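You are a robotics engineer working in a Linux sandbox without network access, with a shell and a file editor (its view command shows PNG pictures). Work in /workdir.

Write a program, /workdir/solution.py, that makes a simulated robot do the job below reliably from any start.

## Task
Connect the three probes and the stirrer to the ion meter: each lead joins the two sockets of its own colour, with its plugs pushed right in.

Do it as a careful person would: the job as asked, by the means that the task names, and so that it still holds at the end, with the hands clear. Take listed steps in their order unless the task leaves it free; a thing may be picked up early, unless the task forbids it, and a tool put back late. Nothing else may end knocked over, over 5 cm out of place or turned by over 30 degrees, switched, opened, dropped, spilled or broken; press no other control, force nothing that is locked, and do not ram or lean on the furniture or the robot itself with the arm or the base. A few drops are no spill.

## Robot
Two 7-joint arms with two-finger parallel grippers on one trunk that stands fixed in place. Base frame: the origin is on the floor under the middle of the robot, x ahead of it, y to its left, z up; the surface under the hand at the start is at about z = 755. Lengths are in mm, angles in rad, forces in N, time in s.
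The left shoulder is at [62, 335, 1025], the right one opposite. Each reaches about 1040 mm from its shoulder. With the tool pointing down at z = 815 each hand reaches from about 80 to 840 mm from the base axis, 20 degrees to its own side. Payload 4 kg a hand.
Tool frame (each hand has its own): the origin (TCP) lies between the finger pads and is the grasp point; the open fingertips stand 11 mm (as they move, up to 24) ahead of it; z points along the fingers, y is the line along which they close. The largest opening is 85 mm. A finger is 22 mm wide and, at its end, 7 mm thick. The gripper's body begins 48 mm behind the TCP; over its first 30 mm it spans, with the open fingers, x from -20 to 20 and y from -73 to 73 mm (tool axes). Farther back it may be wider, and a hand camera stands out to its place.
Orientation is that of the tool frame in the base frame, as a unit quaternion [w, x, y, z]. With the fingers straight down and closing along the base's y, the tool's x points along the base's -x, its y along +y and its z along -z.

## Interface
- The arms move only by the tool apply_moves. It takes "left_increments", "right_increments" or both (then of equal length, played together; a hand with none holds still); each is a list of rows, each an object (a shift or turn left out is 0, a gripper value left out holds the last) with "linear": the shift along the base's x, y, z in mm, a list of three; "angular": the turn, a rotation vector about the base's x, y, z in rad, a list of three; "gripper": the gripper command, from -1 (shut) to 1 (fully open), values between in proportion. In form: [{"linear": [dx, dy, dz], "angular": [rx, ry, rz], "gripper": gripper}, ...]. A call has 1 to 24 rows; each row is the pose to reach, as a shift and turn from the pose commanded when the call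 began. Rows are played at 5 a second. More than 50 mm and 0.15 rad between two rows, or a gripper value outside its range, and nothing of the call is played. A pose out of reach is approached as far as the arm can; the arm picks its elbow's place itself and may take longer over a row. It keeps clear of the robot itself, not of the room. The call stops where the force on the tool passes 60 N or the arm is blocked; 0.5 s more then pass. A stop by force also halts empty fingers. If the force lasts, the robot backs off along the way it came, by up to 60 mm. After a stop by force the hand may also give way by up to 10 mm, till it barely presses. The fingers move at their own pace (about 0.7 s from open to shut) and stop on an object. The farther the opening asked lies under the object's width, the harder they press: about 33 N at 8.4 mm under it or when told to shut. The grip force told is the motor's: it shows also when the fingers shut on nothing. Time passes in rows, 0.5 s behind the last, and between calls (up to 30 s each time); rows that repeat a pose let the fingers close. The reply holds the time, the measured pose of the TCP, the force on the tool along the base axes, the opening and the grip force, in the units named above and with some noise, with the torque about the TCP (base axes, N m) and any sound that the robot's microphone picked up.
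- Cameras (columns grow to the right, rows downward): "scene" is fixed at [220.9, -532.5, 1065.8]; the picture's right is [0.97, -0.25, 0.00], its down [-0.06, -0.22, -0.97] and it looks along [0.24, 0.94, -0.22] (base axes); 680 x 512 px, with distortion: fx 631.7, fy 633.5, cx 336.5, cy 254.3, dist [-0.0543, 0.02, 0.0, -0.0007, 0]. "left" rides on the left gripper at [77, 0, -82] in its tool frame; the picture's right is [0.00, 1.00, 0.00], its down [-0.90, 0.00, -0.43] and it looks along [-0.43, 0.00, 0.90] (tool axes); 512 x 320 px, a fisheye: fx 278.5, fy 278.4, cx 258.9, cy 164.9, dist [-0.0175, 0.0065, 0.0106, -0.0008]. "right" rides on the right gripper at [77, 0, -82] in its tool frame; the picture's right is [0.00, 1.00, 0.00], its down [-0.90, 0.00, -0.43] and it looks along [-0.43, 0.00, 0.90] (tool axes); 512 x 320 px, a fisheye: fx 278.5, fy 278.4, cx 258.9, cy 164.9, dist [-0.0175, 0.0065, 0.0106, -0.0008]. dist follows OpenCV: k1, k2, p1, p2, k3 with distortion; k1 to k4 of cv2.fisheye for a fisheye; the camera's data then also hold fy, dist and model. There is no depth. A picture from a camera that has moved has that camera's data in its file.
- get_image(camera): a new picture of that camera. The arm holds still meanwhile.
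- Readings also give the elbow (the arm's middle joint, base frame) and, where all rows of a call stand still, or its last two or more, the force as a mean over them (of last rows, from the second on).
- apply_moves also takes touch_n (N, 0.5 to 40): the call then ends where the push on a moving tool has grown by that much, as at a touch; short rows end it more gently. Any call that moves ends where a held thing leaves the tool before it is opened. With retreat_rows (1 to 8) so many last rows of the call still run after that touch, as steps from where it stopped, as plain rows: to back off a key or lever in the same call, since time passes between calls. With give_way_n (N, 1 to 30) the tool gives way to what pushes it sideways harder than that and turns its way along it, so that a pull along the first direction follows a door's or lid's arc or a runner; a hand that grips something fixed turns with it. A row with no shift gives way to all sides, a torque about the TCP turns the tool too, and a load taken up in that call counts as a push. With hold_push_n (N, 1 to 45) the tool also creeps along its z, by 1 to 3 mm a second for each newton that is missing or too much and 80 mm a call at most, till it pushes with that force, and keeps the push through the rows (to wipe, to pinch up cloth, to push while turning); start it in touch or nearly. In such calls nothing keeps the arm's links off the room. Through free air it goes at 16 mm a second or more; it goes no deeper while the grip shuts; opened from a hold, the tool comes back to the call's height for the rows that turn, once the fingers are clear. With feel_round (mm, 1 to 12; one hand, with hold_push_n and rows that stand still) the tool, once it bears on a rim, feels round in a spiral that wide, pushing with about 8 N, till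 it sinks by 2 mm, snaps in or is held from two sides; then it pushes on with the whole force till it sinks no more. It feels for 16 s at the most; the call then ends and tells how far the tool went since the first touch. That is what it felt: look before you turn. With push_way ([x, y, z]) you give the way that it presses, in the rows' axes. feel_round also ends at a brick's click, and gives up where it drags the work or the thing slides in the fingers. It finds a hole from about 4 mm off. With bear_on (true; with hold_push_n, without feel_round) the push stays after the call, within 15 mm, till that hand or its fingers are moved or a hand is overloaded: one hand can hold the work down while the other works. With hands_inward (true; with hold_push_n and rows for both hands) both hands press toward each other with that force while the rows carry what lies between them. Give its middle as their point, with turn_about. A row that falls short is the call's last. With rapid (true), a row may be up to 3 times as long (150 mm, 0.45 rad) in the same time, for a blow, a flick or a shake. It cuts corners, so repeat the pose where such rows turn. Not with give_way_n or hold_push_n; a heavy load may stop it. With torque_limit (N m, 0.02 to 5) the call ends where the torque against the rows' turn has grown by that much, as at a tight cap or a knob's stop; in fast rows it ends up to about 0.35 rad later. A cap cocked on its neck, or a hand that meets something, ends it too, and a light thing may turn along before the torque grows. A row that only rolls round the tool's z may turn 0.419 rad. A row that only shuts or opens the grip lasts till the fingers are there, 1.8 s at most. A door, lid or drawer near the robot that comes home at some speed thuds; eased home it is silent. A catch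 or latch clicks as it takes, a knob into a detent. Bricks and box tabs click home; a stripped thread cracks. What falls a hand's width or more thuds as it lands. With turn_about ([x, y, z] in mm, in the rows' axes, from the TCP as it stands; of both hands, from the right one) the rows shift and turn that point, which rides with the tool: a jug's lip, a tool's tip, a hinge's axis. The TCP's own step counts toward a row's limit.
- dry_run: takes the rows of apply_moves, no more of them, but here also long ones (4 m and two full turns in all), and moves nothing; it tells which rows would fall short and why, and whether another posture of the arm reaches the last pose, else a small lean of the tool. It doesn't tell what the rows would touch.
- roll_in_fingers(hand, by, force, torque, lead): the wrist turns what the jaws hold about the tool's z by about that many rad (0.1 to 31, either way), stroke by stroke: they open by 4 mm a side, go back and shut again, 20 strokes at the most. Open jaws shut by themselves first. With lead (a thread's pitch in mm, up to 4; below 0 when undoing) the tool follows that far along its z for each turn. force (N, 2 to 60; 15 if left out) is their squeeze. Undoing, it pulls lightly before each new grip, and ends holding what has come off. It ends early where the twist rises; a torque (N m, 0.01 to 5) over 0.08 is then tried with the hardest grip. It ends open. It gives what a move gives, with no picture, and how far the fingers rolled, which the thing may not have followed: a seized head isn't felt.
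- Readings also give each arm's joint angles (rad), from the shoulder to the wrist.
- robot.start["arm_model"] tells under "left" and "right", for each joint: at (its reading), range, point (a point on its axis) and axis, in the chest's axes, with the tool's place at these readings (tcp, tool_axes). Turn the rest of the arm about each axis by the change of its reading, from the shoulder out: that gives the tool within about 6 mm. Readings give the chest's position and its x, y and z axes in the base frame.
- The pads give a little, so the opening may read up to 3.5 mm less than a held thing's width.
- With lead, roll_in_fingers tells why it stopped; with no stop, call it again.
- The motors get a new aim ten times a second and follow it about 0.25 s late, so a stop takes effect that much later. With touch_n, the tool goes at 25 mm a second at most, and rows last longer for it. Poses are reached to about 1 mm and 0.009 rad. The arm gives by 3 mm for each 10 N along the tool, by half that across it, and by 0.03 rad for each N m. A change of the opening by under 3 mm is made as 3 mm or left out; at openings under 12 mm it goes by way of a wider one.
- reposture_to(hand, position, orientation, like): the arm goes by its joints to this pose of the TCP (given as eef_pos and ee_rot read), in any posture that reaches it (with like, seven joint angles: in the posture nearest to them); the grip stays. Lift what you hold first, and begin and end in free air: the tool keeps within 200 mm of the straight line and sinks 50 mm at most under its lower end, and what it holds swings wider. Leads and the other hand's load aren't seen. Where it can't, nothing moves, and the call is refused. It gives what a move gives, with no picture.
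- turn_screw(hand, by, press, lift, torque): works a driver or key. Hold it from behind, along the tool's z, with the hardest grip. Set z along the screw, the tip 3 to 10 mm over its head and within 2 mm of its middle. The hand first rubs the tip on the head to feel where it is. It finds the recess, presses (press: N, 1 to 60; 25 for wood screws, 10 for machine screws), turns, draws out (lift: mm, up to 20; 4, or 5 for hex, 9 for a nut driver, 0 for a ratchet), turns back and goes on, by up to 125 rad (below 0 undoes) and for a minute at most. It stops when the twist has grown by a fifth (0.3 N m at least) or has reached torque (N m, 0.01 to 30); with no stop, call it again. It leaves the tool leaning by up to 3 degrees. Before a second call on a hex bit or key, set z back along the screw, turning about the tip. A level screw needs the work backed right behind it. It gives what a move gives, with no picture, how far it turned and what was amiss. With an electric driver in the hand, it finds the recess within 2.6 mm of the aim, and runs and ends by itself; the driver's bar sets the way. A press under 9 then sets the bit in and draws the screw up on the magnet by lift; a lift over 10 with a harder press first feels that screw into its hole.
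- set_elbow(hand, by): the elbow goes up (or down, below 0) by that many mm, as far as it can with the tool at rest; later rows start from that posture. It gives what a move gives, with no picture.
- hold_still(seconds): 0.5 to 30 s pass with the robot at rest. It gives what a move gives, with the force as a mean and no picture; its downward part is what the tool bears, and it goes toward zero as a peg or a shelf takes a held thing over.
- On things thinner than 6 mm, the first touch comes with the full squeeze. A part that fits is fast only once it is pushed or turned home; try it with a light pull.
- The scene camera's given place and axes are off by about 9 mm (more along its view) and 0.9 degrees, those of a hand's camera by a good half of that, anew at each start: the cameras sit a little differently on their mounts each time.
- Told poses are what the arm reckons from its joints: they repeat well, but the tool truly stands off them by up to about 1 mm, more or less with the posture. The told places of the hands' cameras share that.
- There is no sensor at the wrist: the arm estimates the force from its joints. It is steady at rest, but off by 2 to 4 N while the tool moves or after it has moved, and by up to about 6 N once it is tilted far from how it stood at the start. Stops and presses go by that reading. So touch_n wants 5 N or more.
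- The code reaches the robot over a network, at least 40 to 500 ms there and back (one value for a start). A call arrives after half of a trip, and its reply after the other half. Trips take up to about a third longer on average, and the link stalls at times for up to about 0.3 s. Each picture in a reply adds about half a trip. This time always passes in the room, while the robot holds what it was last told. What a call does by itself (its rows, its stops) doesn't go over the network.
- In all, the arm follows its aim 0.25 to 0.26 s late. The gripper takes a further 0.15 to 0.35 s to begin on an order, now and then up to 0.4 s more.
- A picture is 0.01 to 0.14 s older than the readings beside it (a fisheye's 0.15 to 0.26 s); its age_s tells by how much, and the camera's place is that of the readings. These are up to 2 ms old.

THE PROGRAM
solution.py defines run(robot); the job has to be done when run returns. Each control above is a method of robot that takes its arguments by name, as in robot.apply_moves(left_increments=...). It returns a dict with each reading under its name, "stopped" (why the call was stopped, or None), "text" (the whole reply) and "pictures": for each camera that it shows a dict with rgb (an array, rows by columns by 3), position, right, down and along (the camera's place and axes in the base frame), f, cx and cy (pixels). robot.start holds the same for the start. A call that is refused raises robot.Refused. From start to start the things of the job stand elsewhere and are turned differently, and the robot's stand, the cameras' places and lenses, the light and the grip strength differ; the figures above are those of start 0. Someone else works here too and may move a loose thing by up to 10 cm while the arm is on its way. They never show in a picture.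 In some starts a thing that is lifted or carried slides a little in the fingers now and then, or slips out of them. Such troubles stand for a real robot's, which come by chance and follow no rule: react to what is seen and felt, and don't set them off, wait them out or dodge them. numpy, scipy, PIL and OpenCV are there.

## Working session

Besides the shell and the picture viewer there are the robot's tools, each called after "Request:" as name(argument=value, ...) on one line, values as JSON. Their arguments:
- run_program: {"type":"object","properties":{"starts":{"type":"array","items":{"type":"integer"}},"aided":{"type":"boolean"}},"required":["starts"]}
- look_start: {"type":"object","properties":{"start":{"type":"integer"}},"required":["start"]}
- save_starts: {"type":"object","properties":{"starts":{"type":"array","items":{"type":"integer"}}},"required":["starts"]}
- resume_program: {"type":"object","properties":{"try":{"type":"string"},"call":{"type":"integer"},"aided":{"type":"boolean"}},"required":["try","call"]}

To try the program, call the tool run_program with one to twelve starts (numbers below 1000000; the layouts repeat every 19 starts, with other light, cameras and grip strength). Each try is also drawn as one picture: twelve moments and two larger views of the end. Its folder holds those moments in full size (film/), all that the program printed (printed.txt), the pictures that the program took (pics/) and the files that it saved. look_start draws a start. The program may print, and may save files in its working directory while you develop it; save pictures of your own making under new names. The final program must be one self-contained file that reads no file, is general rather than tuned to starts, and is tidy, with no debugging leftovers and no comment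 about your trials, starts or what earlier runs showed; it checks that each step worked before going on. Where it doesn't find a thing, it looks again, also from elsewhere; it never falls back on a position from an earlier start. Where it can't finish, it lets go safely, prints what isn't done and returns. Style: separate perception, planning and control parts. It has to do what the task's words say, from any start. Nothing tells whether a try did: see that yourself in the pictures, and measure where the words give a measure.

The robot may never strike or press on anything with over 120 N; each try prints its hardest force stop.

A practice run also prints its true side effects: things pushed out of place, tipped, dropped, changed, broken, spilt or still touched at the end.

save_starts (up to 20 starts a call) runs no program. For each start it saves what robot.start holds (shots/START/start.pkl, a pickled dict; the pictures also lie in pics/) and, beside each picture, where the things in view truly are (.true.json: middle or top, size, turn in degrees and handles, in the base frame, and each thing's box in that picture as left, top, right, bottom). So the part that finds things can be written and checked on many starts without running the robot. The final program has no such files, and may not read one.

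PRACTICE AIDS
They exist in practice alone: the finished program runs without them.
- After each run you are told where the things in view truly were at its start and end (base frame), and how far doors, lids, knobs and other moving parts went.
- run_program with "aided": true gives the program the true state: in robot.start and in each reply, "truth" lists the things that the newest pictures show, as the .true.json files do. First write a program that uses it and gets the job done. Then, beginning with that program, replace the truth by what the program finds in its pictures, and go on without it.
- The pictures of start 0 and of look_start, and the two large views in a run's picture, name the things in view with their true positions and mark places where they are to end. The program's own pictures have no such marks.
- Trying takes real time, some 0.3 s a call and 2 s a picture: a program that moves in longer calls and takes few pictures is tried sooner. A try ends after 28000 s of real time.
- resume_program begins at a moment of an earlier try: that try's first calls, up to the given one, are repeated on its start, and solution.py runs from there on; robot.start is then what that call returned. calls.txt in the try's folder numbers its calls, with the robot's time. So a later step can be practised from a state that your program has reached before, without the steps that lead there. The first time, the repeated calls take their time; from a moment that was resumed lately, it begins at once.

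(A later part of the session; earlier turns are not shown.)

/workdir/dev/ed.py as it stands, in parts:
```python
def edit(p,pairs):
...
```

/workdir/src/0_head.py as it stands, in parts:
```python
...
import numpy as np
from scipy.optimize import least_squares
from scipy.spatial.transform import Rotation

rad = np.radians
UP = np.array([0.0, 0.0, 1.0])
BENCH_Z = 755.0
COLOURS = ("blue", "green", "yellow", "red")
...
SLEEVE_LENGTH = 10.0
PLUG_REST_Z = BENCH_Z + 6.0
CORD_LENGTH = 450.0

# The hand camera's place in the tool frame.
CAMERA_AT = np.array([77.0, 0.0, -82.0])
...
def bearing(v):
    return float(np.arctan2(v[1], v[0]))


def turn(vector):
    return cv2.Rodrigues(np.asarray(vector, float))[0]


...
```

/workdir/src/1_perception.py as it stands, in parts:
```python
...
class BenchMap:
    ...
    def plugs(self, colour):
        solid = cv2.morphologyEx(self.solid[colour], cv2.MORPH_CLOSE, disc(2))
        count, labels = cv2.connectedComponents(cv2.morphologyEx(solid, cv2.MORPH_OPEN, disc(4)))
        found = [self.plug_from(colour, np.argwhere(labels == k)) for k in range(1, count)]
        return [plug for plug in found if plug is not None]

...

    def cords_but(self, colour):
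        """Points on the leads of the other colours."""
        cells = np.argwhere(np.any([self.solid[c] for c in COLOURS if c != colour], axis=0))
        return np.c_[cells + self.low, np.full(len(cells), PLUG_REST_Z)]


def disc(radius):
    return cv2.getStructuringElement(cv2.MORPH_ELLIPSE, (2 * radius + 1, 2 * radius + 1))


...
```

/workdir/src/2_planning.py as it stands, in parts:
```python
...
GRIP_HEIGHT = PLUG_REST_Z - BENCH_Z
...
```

```bash
cd /workdir; cat dev/dbg.sh dev/calls.py dev/show.py dev/load.py dev/rl.py; ls; ls runs 2>/dev/null | tail -30
```

```text
#!/bin/bash
# dbg.sh run starts... : compact debug text
r=$1; shift
for s in "$@"; do echo "=== $s"; grep -v -E "right ion meter|right chromatograph|left probe stand|MOVED|probe .* moved| mount " runs/${r}_start$s/debug.txt | sed -E 's/  +/ /g; s/\[ /[/g; s/ \]/]/g; s/T\(ax,side,top\)/T/; s/tilt\/skew \[25\. 0\.\] 0.0 cost 0.0 //; s/; the commanded pose.*//' | cut -c1-${W:-260}; done
import sys,pickle,numpy as np
np.set_printoptions(precision=1,suppress=True,linewidth=200)
run,side=sys.argv[1],sys.argv[2]
log=pickle.load(open(f'runs/{run}/log.pkl','rb'))
for i in range(int(sys.argv[3]),int(sys.argv[4])):
    n,kw,r=log[i]
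    rows=kw.get(side+'_increments')
    ex=[l[:230] for l in r.get('text','').split('\n') if not l.startswith(('left_','right_','chest','time','left joints','right joints','taken','stops so'))]
    print(i,n[:5],round(r.get('time',0),1),np.array(rows[-1]['linear']) if rows else '',{k:(np.round(v,2).tolist() if isinstance(v,(list,float)) else v) for k,v in kw.items() if 'incr' not in k and k not in('position','orientation','like','hand','camera')},r.get(side+'_eef_pos'),r.get(side+'_contact_force'),r.get(side+'_opening'),*ex)
# show.py run call call ... : montage of the pictures taken at these calls
import sys
exec(open('/workdir/dev/load.py').read())
pics,log=load(sys.argv[1]); want=[int(a) for a in sys.argv[2:]]
ims=[]
for w in want:
    p=min(pics,key=lambda p:abs(p['call']-w)); im=p['pic']['rgb'].copy(); cv2.putText(im,str(p['call']),(4,16),0,0.55,(255,0,255),2); ims.append(im)
mont(ims,min(3,len(ims)))
import pickle,json,glob,time,sys,os
for f in sorted(glob.glob('/workdir/src/[0-2]_*.py')): exec(compile(open(f).read(),f,'exec'))
np.set_printoptions(precision=1,suppress=True,linewidth=170)
def load(run):
    """list of dicts per picture: call, side, pic, rd (readings), truth"""
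    d=f'/workdir/runs/{run}'; log=pickle.load(open(d+'/log.pkl','rb'))
    files=[f for f in sorted(glob.glob(d+'/pics/*.png'),key=lambda f:int(os.path.basename(f).split('_')[0])) if not os.path.basename(f).startswith('000_')]
    out=[]; rd={}; k=0
    for n,(name,kw,rep) in enumerate(log):
        if 'time' in rep: rd=rep
        if name=='get_image':
            pic=dict(rep['pictures'][kw['camera']]); pic['rgb']=cv2.imread(files[k])[...,::-1].copy()
            assert kw['camera'] in files[k]
            out.append(dict(call=n,side=kw['camera'],pic=pic,rd=rd,truth=rep.get('truth'),file=files[k])); k+=1
    return out,log
def mont(ims,cols,out='/workdir/v/m.png'):
    h=max(i.shape[0] for i in ims); w=max(i.shape[1] for i in ims)
    ims=[(np.clip(i,0,1)*255).astype(np.uint8) if i.dtype!=np.uint8 else i for i in ims]
    ims=[np.dstack([i]*3) if i.ndim==2 else i for i in ims]
    ims=[np.pad(i,((0,h-i.shape[0]+2),(0,w-i.shape[1]+2),(0,0)),constant_values=128) for i in ims]
    while len(ims)%cols: ims.append(np.zeros_like(ims[0]))
    cv2.imwrite(out,np.vstack([np.hstack(ims[i:i+cols]) for i in range(0,len(ims),cols)])[...,::-1])
exec(open('/workdir/dev/load.py').read())
exec(open('/workdir/src/4_task.py').read().split('class Job')[0])
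st=pickle.load(open('/workdir/shots/0/start.pkl','rb'))
KR,KL=Kinematics(st,'right'),Kinematics(st,'left')
far=np.array([[0,0,-5000,1.]])
qL=KL.choose(np.array(st['left_joint angles']),[PARKED['left']],Room(),far); qR=KR.choose(np.array(st['right_joint angles']),[PARKED['right']],Room(),far)
KNOWN=[((628.7,160.6,-12.4),(586,388,7),(575,-60)),((499,124,-7),(511,345,-2),(475,-110)),((692,89,-5),(690,281,32),(625,-160)),((529,44,14),(497,283,14),(475,-160)),((587,98,-23),(580,310,0),(525,-110)),((600,62,-8),(646,260,2),(575,-160))]
def make(mp,sp,sw):
    room=Room(); room.meter.pose=np.r_[mp[:2],rad(mp[2])]; room.stand.pose=np.r_[sp[:2],rad(sp[2])]; room.neighbour.pose=np.array([sw[0]+2,sw[1]+25,0.]); room.left=sw[1]+780; room.front=sw[0]-200
    return room
def rooms(n,seed=0):
    rng=np.random.default_rng(seed)
    for k in KNOWN: yield make(*k)
    while n:
        sw=rng.choice([475,525,525,575,575,625]),rng.choice([-60,-110,-160,-160])
        ym,ys=rng.uniform(-25,25),rng.uniform(-32,32)
        m=np.r_[sw[0]+rng.uniform(105,155),sw[1]+rng.uniform(190,245)]-85*heading(rad(ym))[:2]
        s=np.r_[sw[0]+rng.uniform(90,155),sw[1]+rng.uniform(405,500)]-80*heading(rad(ys))[:2]
        r=make((*m,ym),(*s,ys),sw)
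        pts=r.meter.to_room([(x,y,30) for x in np.linspace(0,170,8) for y in (-105,105)])
        mp=r.meter.pose; r.meter.pose=None; d=r.distances(pts).min(); r.meter.pose=mp
        if d>12: n-=1; yield r
def name(r): return 'M(%d,%d,%d) S(%d,%d,%d)'%(*r.meter.pose[:2],np.degrees(r.meter.pose[2]),*r.stand.pose[:2],np.degrees(r.stand.pose[2]))
build.sh
dev
pics
runs
shots
solution.py
src
start0
v
017_start10
017_start14
017_start17
017_start3
018_start0
018_start1
018_start10
018_start14
018_start17
018_start3
019_start0
019_start1
019_start10
019_start14
019_start17
019_start2
019_start3
019_start4
020_start11
020_start12
020_start13
020_start14
020_start15
020_start16
020_start18
020_start5
020_start6
020_start7
020_start8
020_start9
```

```bash
cd /workdir && W=200 dev/dbg.sh 020 18 | grep -v -E "feel|SNAP|brace" ; W=200 dev/dbg.sh 020 8 | grep -v -E "feel|SNAP|brace"; ls runs/020_start18; ls runs/020_start18/film
```

```text
=== 18
[68] green right [499.5 -36.5] -90 cost 12.0 -23.1
[68] red left [488. -114.5] -91 cost 4.2 -0.2
[72] pick right green [499.7 -36.2] -90 tilt/skew [25. 0.] 0.0 cost 12.0 T [499.0, -37.0, 761.0] 0.0 90
[78] height 0.1 opening 11.9 grip 29.8
[80] held: back 26.1 side 0.1 opening 11.9 T [0.1 -0.3 -0.4] tilt 90
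[122] pick right blue [410.8 -109.3] -92 T [410.0, -110.0, 761.0] -2.0 90
[128] height -0.0 opening 11.9 grip 29.5
[174] pick right yellow [336.6 -118.3] -90 T [336.0, -119.0, 761.0] -3.0 90
[180] height -0.1 opening 11.9 grip 29.6
no plug to take for red
no plug to take for red
no plug to take for red
[255] DONE {'yellow', 'blue', 'green'} set() ['heard: snap', 'heard: snap', 'heard: snap']
=== 8
[68] green right [447. 51.] -89 cost 4.7 -25.0
[68] red right [409.1 -21.3] -90 cost 1.4 -0.1
[68] red left [409.1 -21.3] -90 cost 5.4 -0.1
[71] pick right green [447.5 50.1] -87 tilt/skew [38. 20.] -2.5 cost 4.1 T [449.0, 50.0, 761.0] 4.0 90
[77] height -0.8 opening 12.1 grip 36.1
[79] held: back 28.1 side 0.2 opening 12.1 T [-0.8 -0.5 -0.4] tilt 90
[79] lay down at [432.4 54.7 781.] -29
[90] green right [448.7 44.9] -44 cost 1.8 -23.4
[90] red right [409.2 -22.4] -91 cost 1.4 +0.0
[90] red left [409.2 -22.4] -91 cost 5.4 +0.0
[94] pick right green [448.7 45.2] -43 T [450.0, 45.0, 761.0] 136.0 88
[101] height 0.1 opening 12.1 grip 35.9
[103] held: back 26.8 side -0.1 opening 12.1 T [-0.6 0.2 0.3] tilt 88
[139] red right [409.1 -21.9] -90 cost 1.4 +0.0
[139] red left [409.1 -21.9] -90 cost 5.4 +0.0
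[142] pick right blue [373.1 66.9] -84 T [374.0, 66.0, 761.0] 5.0 90
[150] height 0.2 opening 12.1 grip 35.9
[152] held: back 26.3 side 0.2 opening 12.1 T [-0.2 0.1 -0.3] tilt 90
[195] red right [409.9 -22.] -92 cost 1.4 +0.0
[195] red left [409.9 -22.] -92 cost 5.4 +0.0
[198] pick right yellow [347. -20.4] -84 T [347.0, -21.0, 761.0] 4.0 90
[207] height -0.2 opening 12.1 grip 35.8
[209] held: back 26.9 side -0.0 opening 12.1 T [-0.2 0.3 -0.2] tilt 90
[248] red right [409.6 -22.3] -93 cost 1.4 +0.0
[248] red left [409.6 -22.3] -93 cost 5.4 +0.0
[251] pick right red [409.6 -22.6] -94 tilt/skew [38. 0.] 0.0 cost 1.4 T [410.0, -22.0, 761.0] -1.0 90
[258] height 0.0 opening 12.1 grip 35.8
[304] red right [391.7 471.7] 89 cost 12.0 -40.0
[304] red left [391.7 471.7] 89 cost 16.0 -40.0
[304] yellow left [328.5 458.] 72 cost 13.4 +20.0
[313] pick right red [392.6 475.3] 89 tilt/skew [38. 0.] 0.0 cost 13.4 T [393.0, 474.0, 762.0] 171.0 89
[319] height 0.3 opening 12.4 grip 35.3
[330] sight moved [0.6 2.4] 0.3
# 348 stopped in row 2 (right hand): the arm was blocked (hand on something outside)
the right hand was stopped: stopped in row 2 (right hand): the arm was blocked (hand on something outside)
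# 382 stopped in row 3 (right hand): the arm was blocked
[404] yellow left [328.5 458.1] 71 cost 13.4 +0.0
[408] pick left yellow [329.6 458.4] 70 tilt/skew [50. 10.] 0.0 cost 11.0 T [331.0, 461.0, 761.0] -20.0 90
[416] height 0.3 opening 12.1 grip 35.8
[418] held: back 25.6 side -1.2 opening 12.1 T [-1.1 1.2 0.5] tilt 90
[418] lay down at [366.9 405.3 779.2] 71
[442] yellow left [368.6 426.6] 57 cost 3.5 +1.6
[449] pick left yellow [370.1 427.] 59 tilt/skew [38. 10.] -2.5 cost 10.7 T [371.0, 429.0, 761.0] 147.0 90
[458] height -0.4 opening 12.1 grip 35.6
[460] held: back 26.7 side -1.3 opening 12.1 T [-0.6 1.1 -0.] tilt 89
[460] lay down at [345.5 419.8 781.] 87
[477] yellow left [339.6 440.9] 69 cost 14.3 +3.2
[490] pick right yellow [341. 444.8] 72 tilt/skew [38. -20.] 0.0 cost 8.1 T [341.0, 443.0, 762.0] 152.0 88
[496] height -0.7 opening 12.1 grip 36.2
[498] held: back 25.7 side -0.1 opening 12.1 T [-1.2 0.4 2.2] tilt 84
[498] lay down at [393.2 423.5 781.] 69
[517] yellow left [393.5 439.6] 57 cost 3.9 +4.8
[524] pick left yellow [394.5 440.1] 58 tilt/skew [38. 10.] 0.0 cost 9.1 T [396.0, 442.0, 761.0] 147.0 90
[530] height -0.4 opening 12.1 grip 36.0
[532] held: back 27.0 side -1.5 opening 12.1 T [-0.1 0.6 0.2] tilt 89
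[532] lay down at [325.4 357.6 781.] 87
[548] yellow left [319.7 379.2] 56 cost 9.2 +6.4
[553] pick left yellow [321.8 380.9] 57 tilt/skew [50. 20.] 0.0 cost 13.0 T [322.0, 382.0, 761.0] 146.0 90
[562] height -0.5 opening 12.1 grip 35.7
[564] held: back 26.4 side -1.5 opening 12.1 T [-1.3 1.2 1.] tilt 89
[564] lay down at [397.4 283. 779.2] 56
[581] yellow left [375.3 335.3] 35 cost 20.6 +8.0
[581] blue left [437.9 370.4] 41 cost 6.0 +40.0
[587] pick left green [516. 440.2] -12 T [517.0, 443.0, 762.0] 74.0 84
[593] height -0.0 opening 12.1 grip 36.2
[595] held: back 27.3 side -1.2 opening 12.1 T [-0.7 0.2 1.1] tilt 85
[629] yellow left [468.6 350.3] 77 cost 19.2 +8.0
[629] blue left [457.6 382.5] 90 cost 4.4 +20.0
[633] pick left blue [457.5 382.7] 85 tilt/skew [25. 0.] 2.5 cost 3.5 T [459.0, 384.0, 764.0] -7.0 78
[642] height -0.0 opening 12.4 grip 36.0
[680] no probe hole seen True
no plug to take for yellow
[707] no probe hole seen True
no plug to take for yellow
[734] no probe hole seen True
no plug to take for yellow
[752] DONE {'blue', 'red', 'yellow', 'green'} {'blue', 'red', 'green'} ['heard: snap', 'heard: snap', 'heard: snap', 'heard: snap', 'heard: snap', 'heard: snap', 'heard: snap']
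calls.txt
debug.txt
film
film.png
log.pkl
pics
printed.txt
solution.py
00_0s.png
01_25s.png
02_58s.png
03_82s.png
04_106s.png
05_138s.png
06_162s.png
07_203s.png
08_255s.png
09_318s.png
10_397s.png
11_485s.png
```

```bash
cd /workdir && python3 dev/show.py 020_start18 68 72 80 88 100 118 && cp v/m.png v/a.png && python3 dev/show.py 020_start8 304 408 449 524 581 680 && cp v/m.png v/b.png
```

```text
(no output)
```

View /workdir/v/a.png

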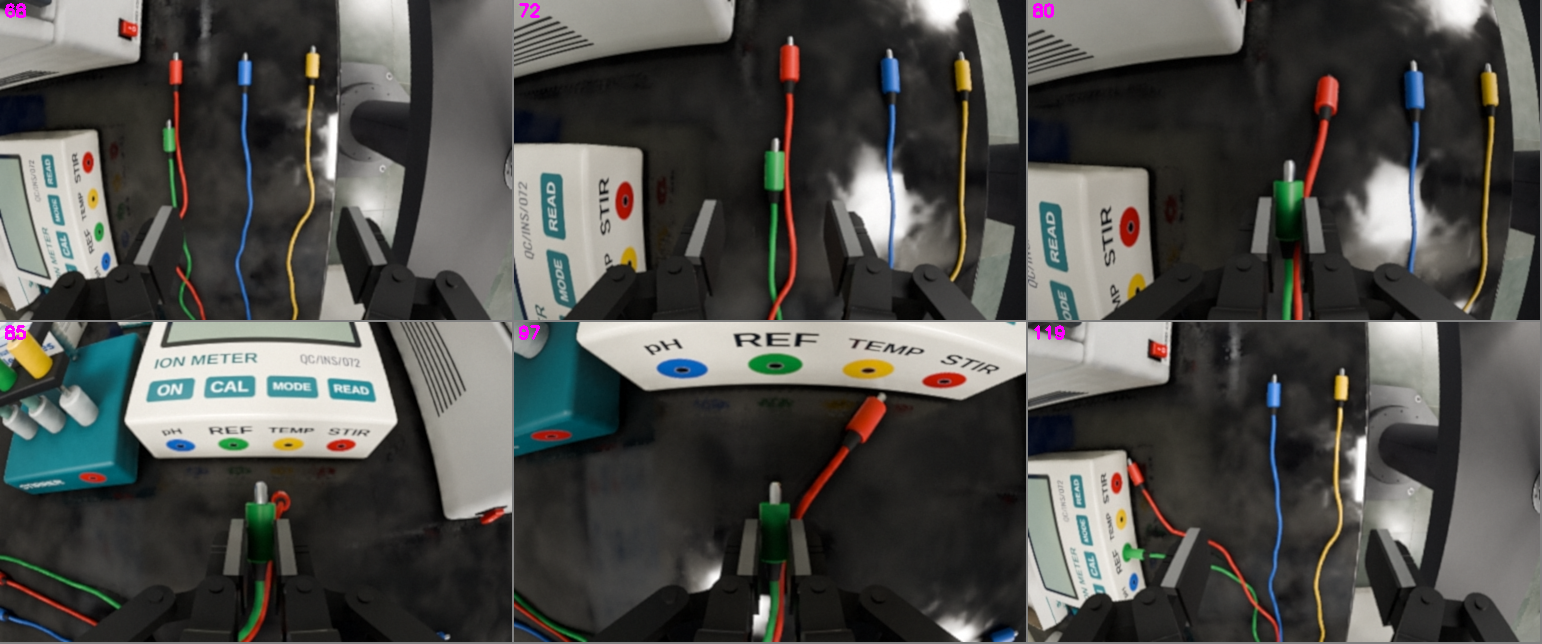

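View /workdir/v/b.png

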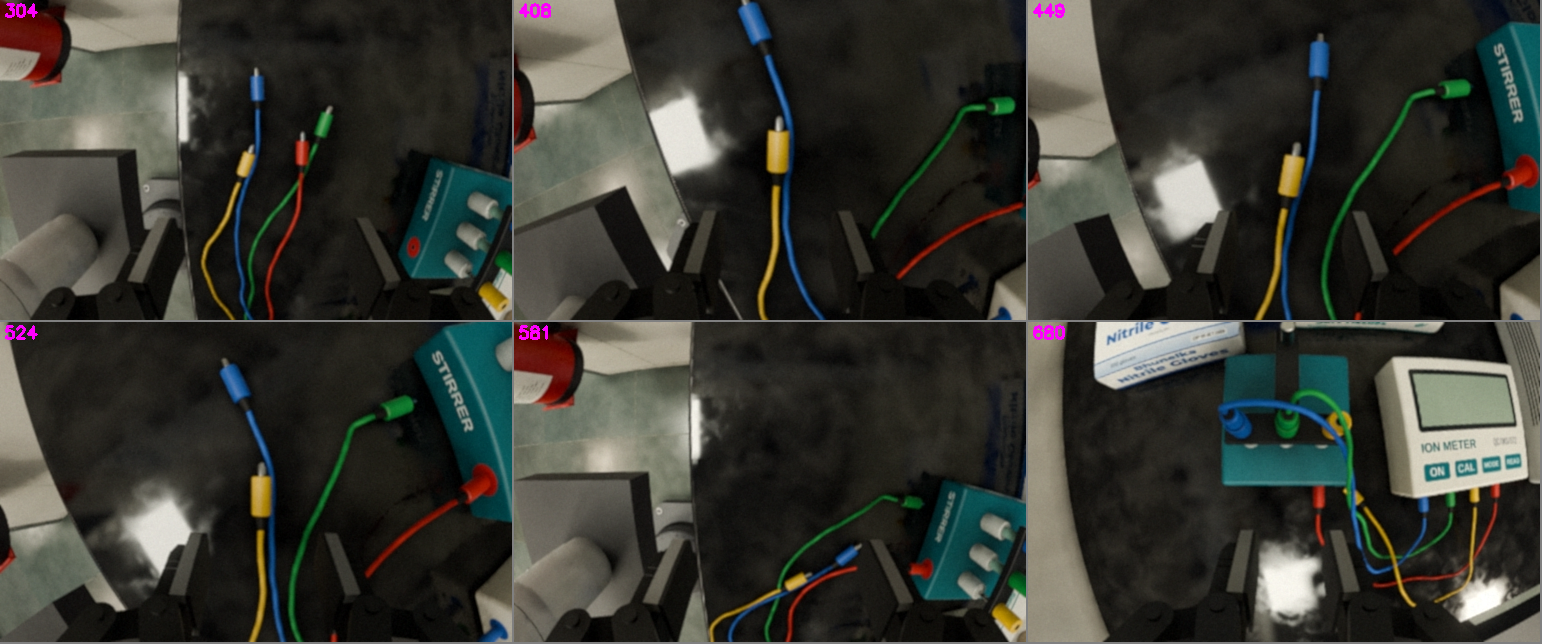

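```bash
cd /workdir; python3 dev/calls.py 020_start8 right 343 351 | cut -c1-230; python3 dev/calls.py 020_start8 right 378 388 | cut -c1-230; grep -n -A8 "^\[330\]" runs/020_start8/debug.txt | cut -c1-250; grep -h "^#" runs/0{19,20}_*/debug.txt | sed -E 's/^# [0-9]+ //' | cut -c1-90 | sort | uniq -c
```

```text
343 apply 576.4 [0. 0. 0.] {} [447.2, 364.4, 804.6] [0.1, 0.4, -1.9] 12.1
344 get_i 0  {} None None None
345 apply 579.5 [51.1 -9.3 -0.8] {'touch_n': 14} [494.4, 358.9, 810.9] [-5.6, 1.5, 6.3] 12.1
346 apply 580.6 [ 3.9 -3.8 -7.1] {'touch_n': 14} [494.8, 359.1, 811.2] [-9.7, 2.5, 12.6] 12.1
347 apply 581.8 [ 3.5 -4.  -7.4] {'touch_n': 14} [493.3, 361.3, 808.4] [-12.8, 8.4, 17.1] 12.1
348 apply 583.5 [ 5.  -6.2 -4.6] {'touch_n': 14} [494.2, 360.6, 808.6] [-1.0, 1.9, 0.3] 12.1 stopped in row 2 (right hand): the arm was blocked (hand on something outside); the commanded pose is now the measured one
349 apply 584.8  {} [494.0, 360.2, 808.3] [-1.1, 2.2, 0.6] 12.1
350 repos 588.2  {} [494.0, 360.2, 808.2] [-1.3, 1.9, 0.5] 12.1
378 apply 642.6 [ 8.1 -3.7  1.2] {} [507.7, 353.5, 804.2] [-8.5, 5.5, -3.7] 12.1
379 apply 643.8 [ 6.7 -3.2  1. ] {} [508.0, 353.1, 804.4] [-14.0, 7.1, -2.9] 12.1
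380 apply 644.9 [ 4.4 -1.4 -0. ] {} [508.8, 353.2, 804.1] [-16.6, 6.7, -1.1] 12.1
381 apply 646.1 [ 6.4 -2.7  0.4] {} [512.5, 352.3, 804.0] [-20.6, 8.0, -1.7] 12.1 heard: snap
382 apply 647.9 [ 5.6 -2.2  0.3] {} [512.6, 352.3, 804.1] [-2.9, -1.1, 1.5] 12.1 stopped in row 3 (right hand): the arm was blocked; the commanded pose is now the measured one
383 apply 649.1 [-0.2 -0.3  2.1] {} [512.7, 352.2, 804.1] [-0.6, 1.3, -1.5] 12.1
384 apply 650.7 [0. 0. 0.] {} [512.8, 352.1, 805.7] [-0.8, 1.0, -0.8] 27.9
385 apply 651.5 [0. 0. 0.] {} [512.8, 352.2, 806.0] [-0.8, 1.0, -0.8] 27.9
386 apply 652.9 [-41.8 -24.9  35.1] {} [470.9, 327.1, 840.8] [1.2, 1.2, 0.1] 27.9
387 apply 654.2  {} [471.2, 327.3, 840.7] [1.2, 1.2, 0.1] 27.9
50:[330]    sight moved [0.6 2.4] 0.3
51-[342]    brace [105.7  -0.1 129.4] F [11.6 -2.9 34.8] gap 77
52-# 348 stopped in row 2 (right hand): the arm was blocked (hand on something outside); the commanded pose is now the measured one
53-[348]    unbrace F [-0.9  0.   1.6]
54-the right hand was stopped: stopped in row 2 (right hand): the arm was blocked (hand on something outside); the commanded pose is now the measured one
55-[369]    brace [105.1   0.4 129.5] F [13.8  0.5 33.2] gap 78
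56-[379]     feel 0 0 4.7@3 6.9@8 7.0@14 tip [-0.2  0.7] F [-1.3 -2.8] T(ax,side,top) [-1.3  0.5  0.8] tilt 87
57-# 382 stopped in row 3 (right hand): the arm was blocked; the commanded pose is now the measured one
58-[382]     SNAP 1 0 8.2@16 12.1@21 12.1@2 tip [0.  1.2] F [0.3 4.6] T(ax,side,top) [-1.2  0.3  0.8] tilt 87
      1 left hand out of reach, approached as far as the arm can: row 3 (row 3: joint 4, 7 at its 
     16 reposture_to REFUSED it found no way there; nothing moved
      1 right hand out of reach, approached as far as the arm can: row 1 (row 1: the arm can't tak
      1 stopped in row 2 (right hand): the arm was blocked (hand on something outside); the comman
      1 stopped in row 3 (right hand): the arm was blocked; the commanded pose is now the measured
      1 stopped in row 4 (right hand): the arm was blocked (hand on something outside); the comman
      1 stopped in row 4 (right hand): the force on the tool changed by as much as was asked; the 
      1 stopped in row 6 (left hand): the arm was blocked (hand on something outside); the command
```

```bash
cd /workdir && grep -h "height" runs/0{19,20}_*/debug.txt | awk '{print $3}' | sort -n | awk '{a[NR]=$1} END{print NR, a[1], a[int(NR*0.05)], a[int(NR/2)], a[int(NR*0.95)], a[NR]}'; cat dev/ed.py; mkdir -p dev/bak020 && cp src/* dev/bak020/
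cat > /tmp/e1.py <<'EOF'
exec(open('/workdir/dev/ed.py').read())
edit('/workdir/src/0_head.py', [
("from scipy.optimize import least_squares\n", "from scipy.optimize import least_squares\nfrom scipy.sparse.csgraph import connected_components, dijkstra\nfrom scipy.spatial.distance import cdist\n"),
("CORD_LENGTH = 450.0\n", "CORD_LENGTH = 450.0\nCORD_THICKNESS = 4.4\n"),
])
edit('/workdir/src/1_perception.py', [
(("    def cords_but(self, colour):", "def disc(radius):"), '''    def lead(self, colour):
        """Points on top of a lead, one for each square millimetre that it covers."""
        cells = np.argwhere(self.solid[colour])
        barrels = cv2.morphologyEx(self.solid[colour], cv2.MORPH_OPEN, disc(4))[tuple(cells.T)]
        points = [np.c_[cells + self.low, BENCH_Z + np.where(barrels, 2 * GRIP_HEIGHT, CORD_THICKNESS)]]
        pin_and_sleeve = np.array([(end * x, y, 3) for end in (1, -1) for x in range(14, 23) for y in range(-2, 3)])
        return np.vstack(points + [plug.place + pin_and_sleeve @ turn(UP * plug.yaw).T for plug in self.plugs(colour)])

    def leads_but(self, colour):
        return np.vstack([self.lead(other) for other in COLOURS if other != colour])


class Cord:
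    """The longest stretch of a lead among some points, measured from its end that is nearest to a root."""

    def __init__(self, colour, points, root):
        self.colour = colour
        points = np.unique(np.rint(points[:, :2] / 3), axis=0) * 3
        links = cdist(points, points)
        links[links > 30] = 0
        _, parts = connected_components(links)
        gaps = np.where(parts == np.argmax(np.bincount(parts)), np.linalg.norm(points - root[:2], axis=1), np.inf)
        along = dijkstra(links, indices=np.argmin(gaps)) + gaps.min()
        shown = np.isfinite(along)
        self.points, self.along = np.c_[points[shown], np.full(shown.sum(), PLUG_REST_Z)], along[shown]
        self.end = self.points[np.argmax(self.along)]

    def piece(self, index):
        """The middle and the bearing of the cord round one of its points."""
        near = self.points[np.linalg.norm(self.points - self.points[index], axis=1) < 11]
        return near.mean(axis=0), bearing(np.linalg.svd(near - near.mean(axis=0))[2][0])


'''),
])
edit('/workdir/src/0_head.py', [("PLUG_REST_Z = BENCH_Z + 6.0\n", "GRIP_HEIGHT = 6.0\nPLUG_REST_Z = BENCH_Z + GRIP_HEIGHT\n")])
EOF
python3 /tmp/e1.py; sed -n '/def lead(self/,/def disc/p' src/1_perception.py | tail -8
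```

```text
184 -3.0 -0.8 -0.0 0.9 7.3
def edit(p,pairs):
    s=open(p).read()
    for a,b in pairs:
        if isinstance(a,tuple):
            assert s.count(a[0])==1,(p,s.count(a[0]),a[0]); i=s.index(a[0]); j=s.index(a[1],i+1) if a[1] else len(s); s=s[:i]+b+s[j:]
        else:
            assert s.count(a)==1,(p,s.count(a),a); s=s.replace(a,b)
    open(p,'w').write(s)

    def piece(self, index):
        """The middle and the bearing of the cord round one of its points."""
        near = self.points[np.linalg.norm(self.points - self.points[index], axis=1) < 11]
        return near.mean(axis=0), bearing(np.linalg.svd(near - near.mean(axis=0))[2][0])


def disc(radius):
```

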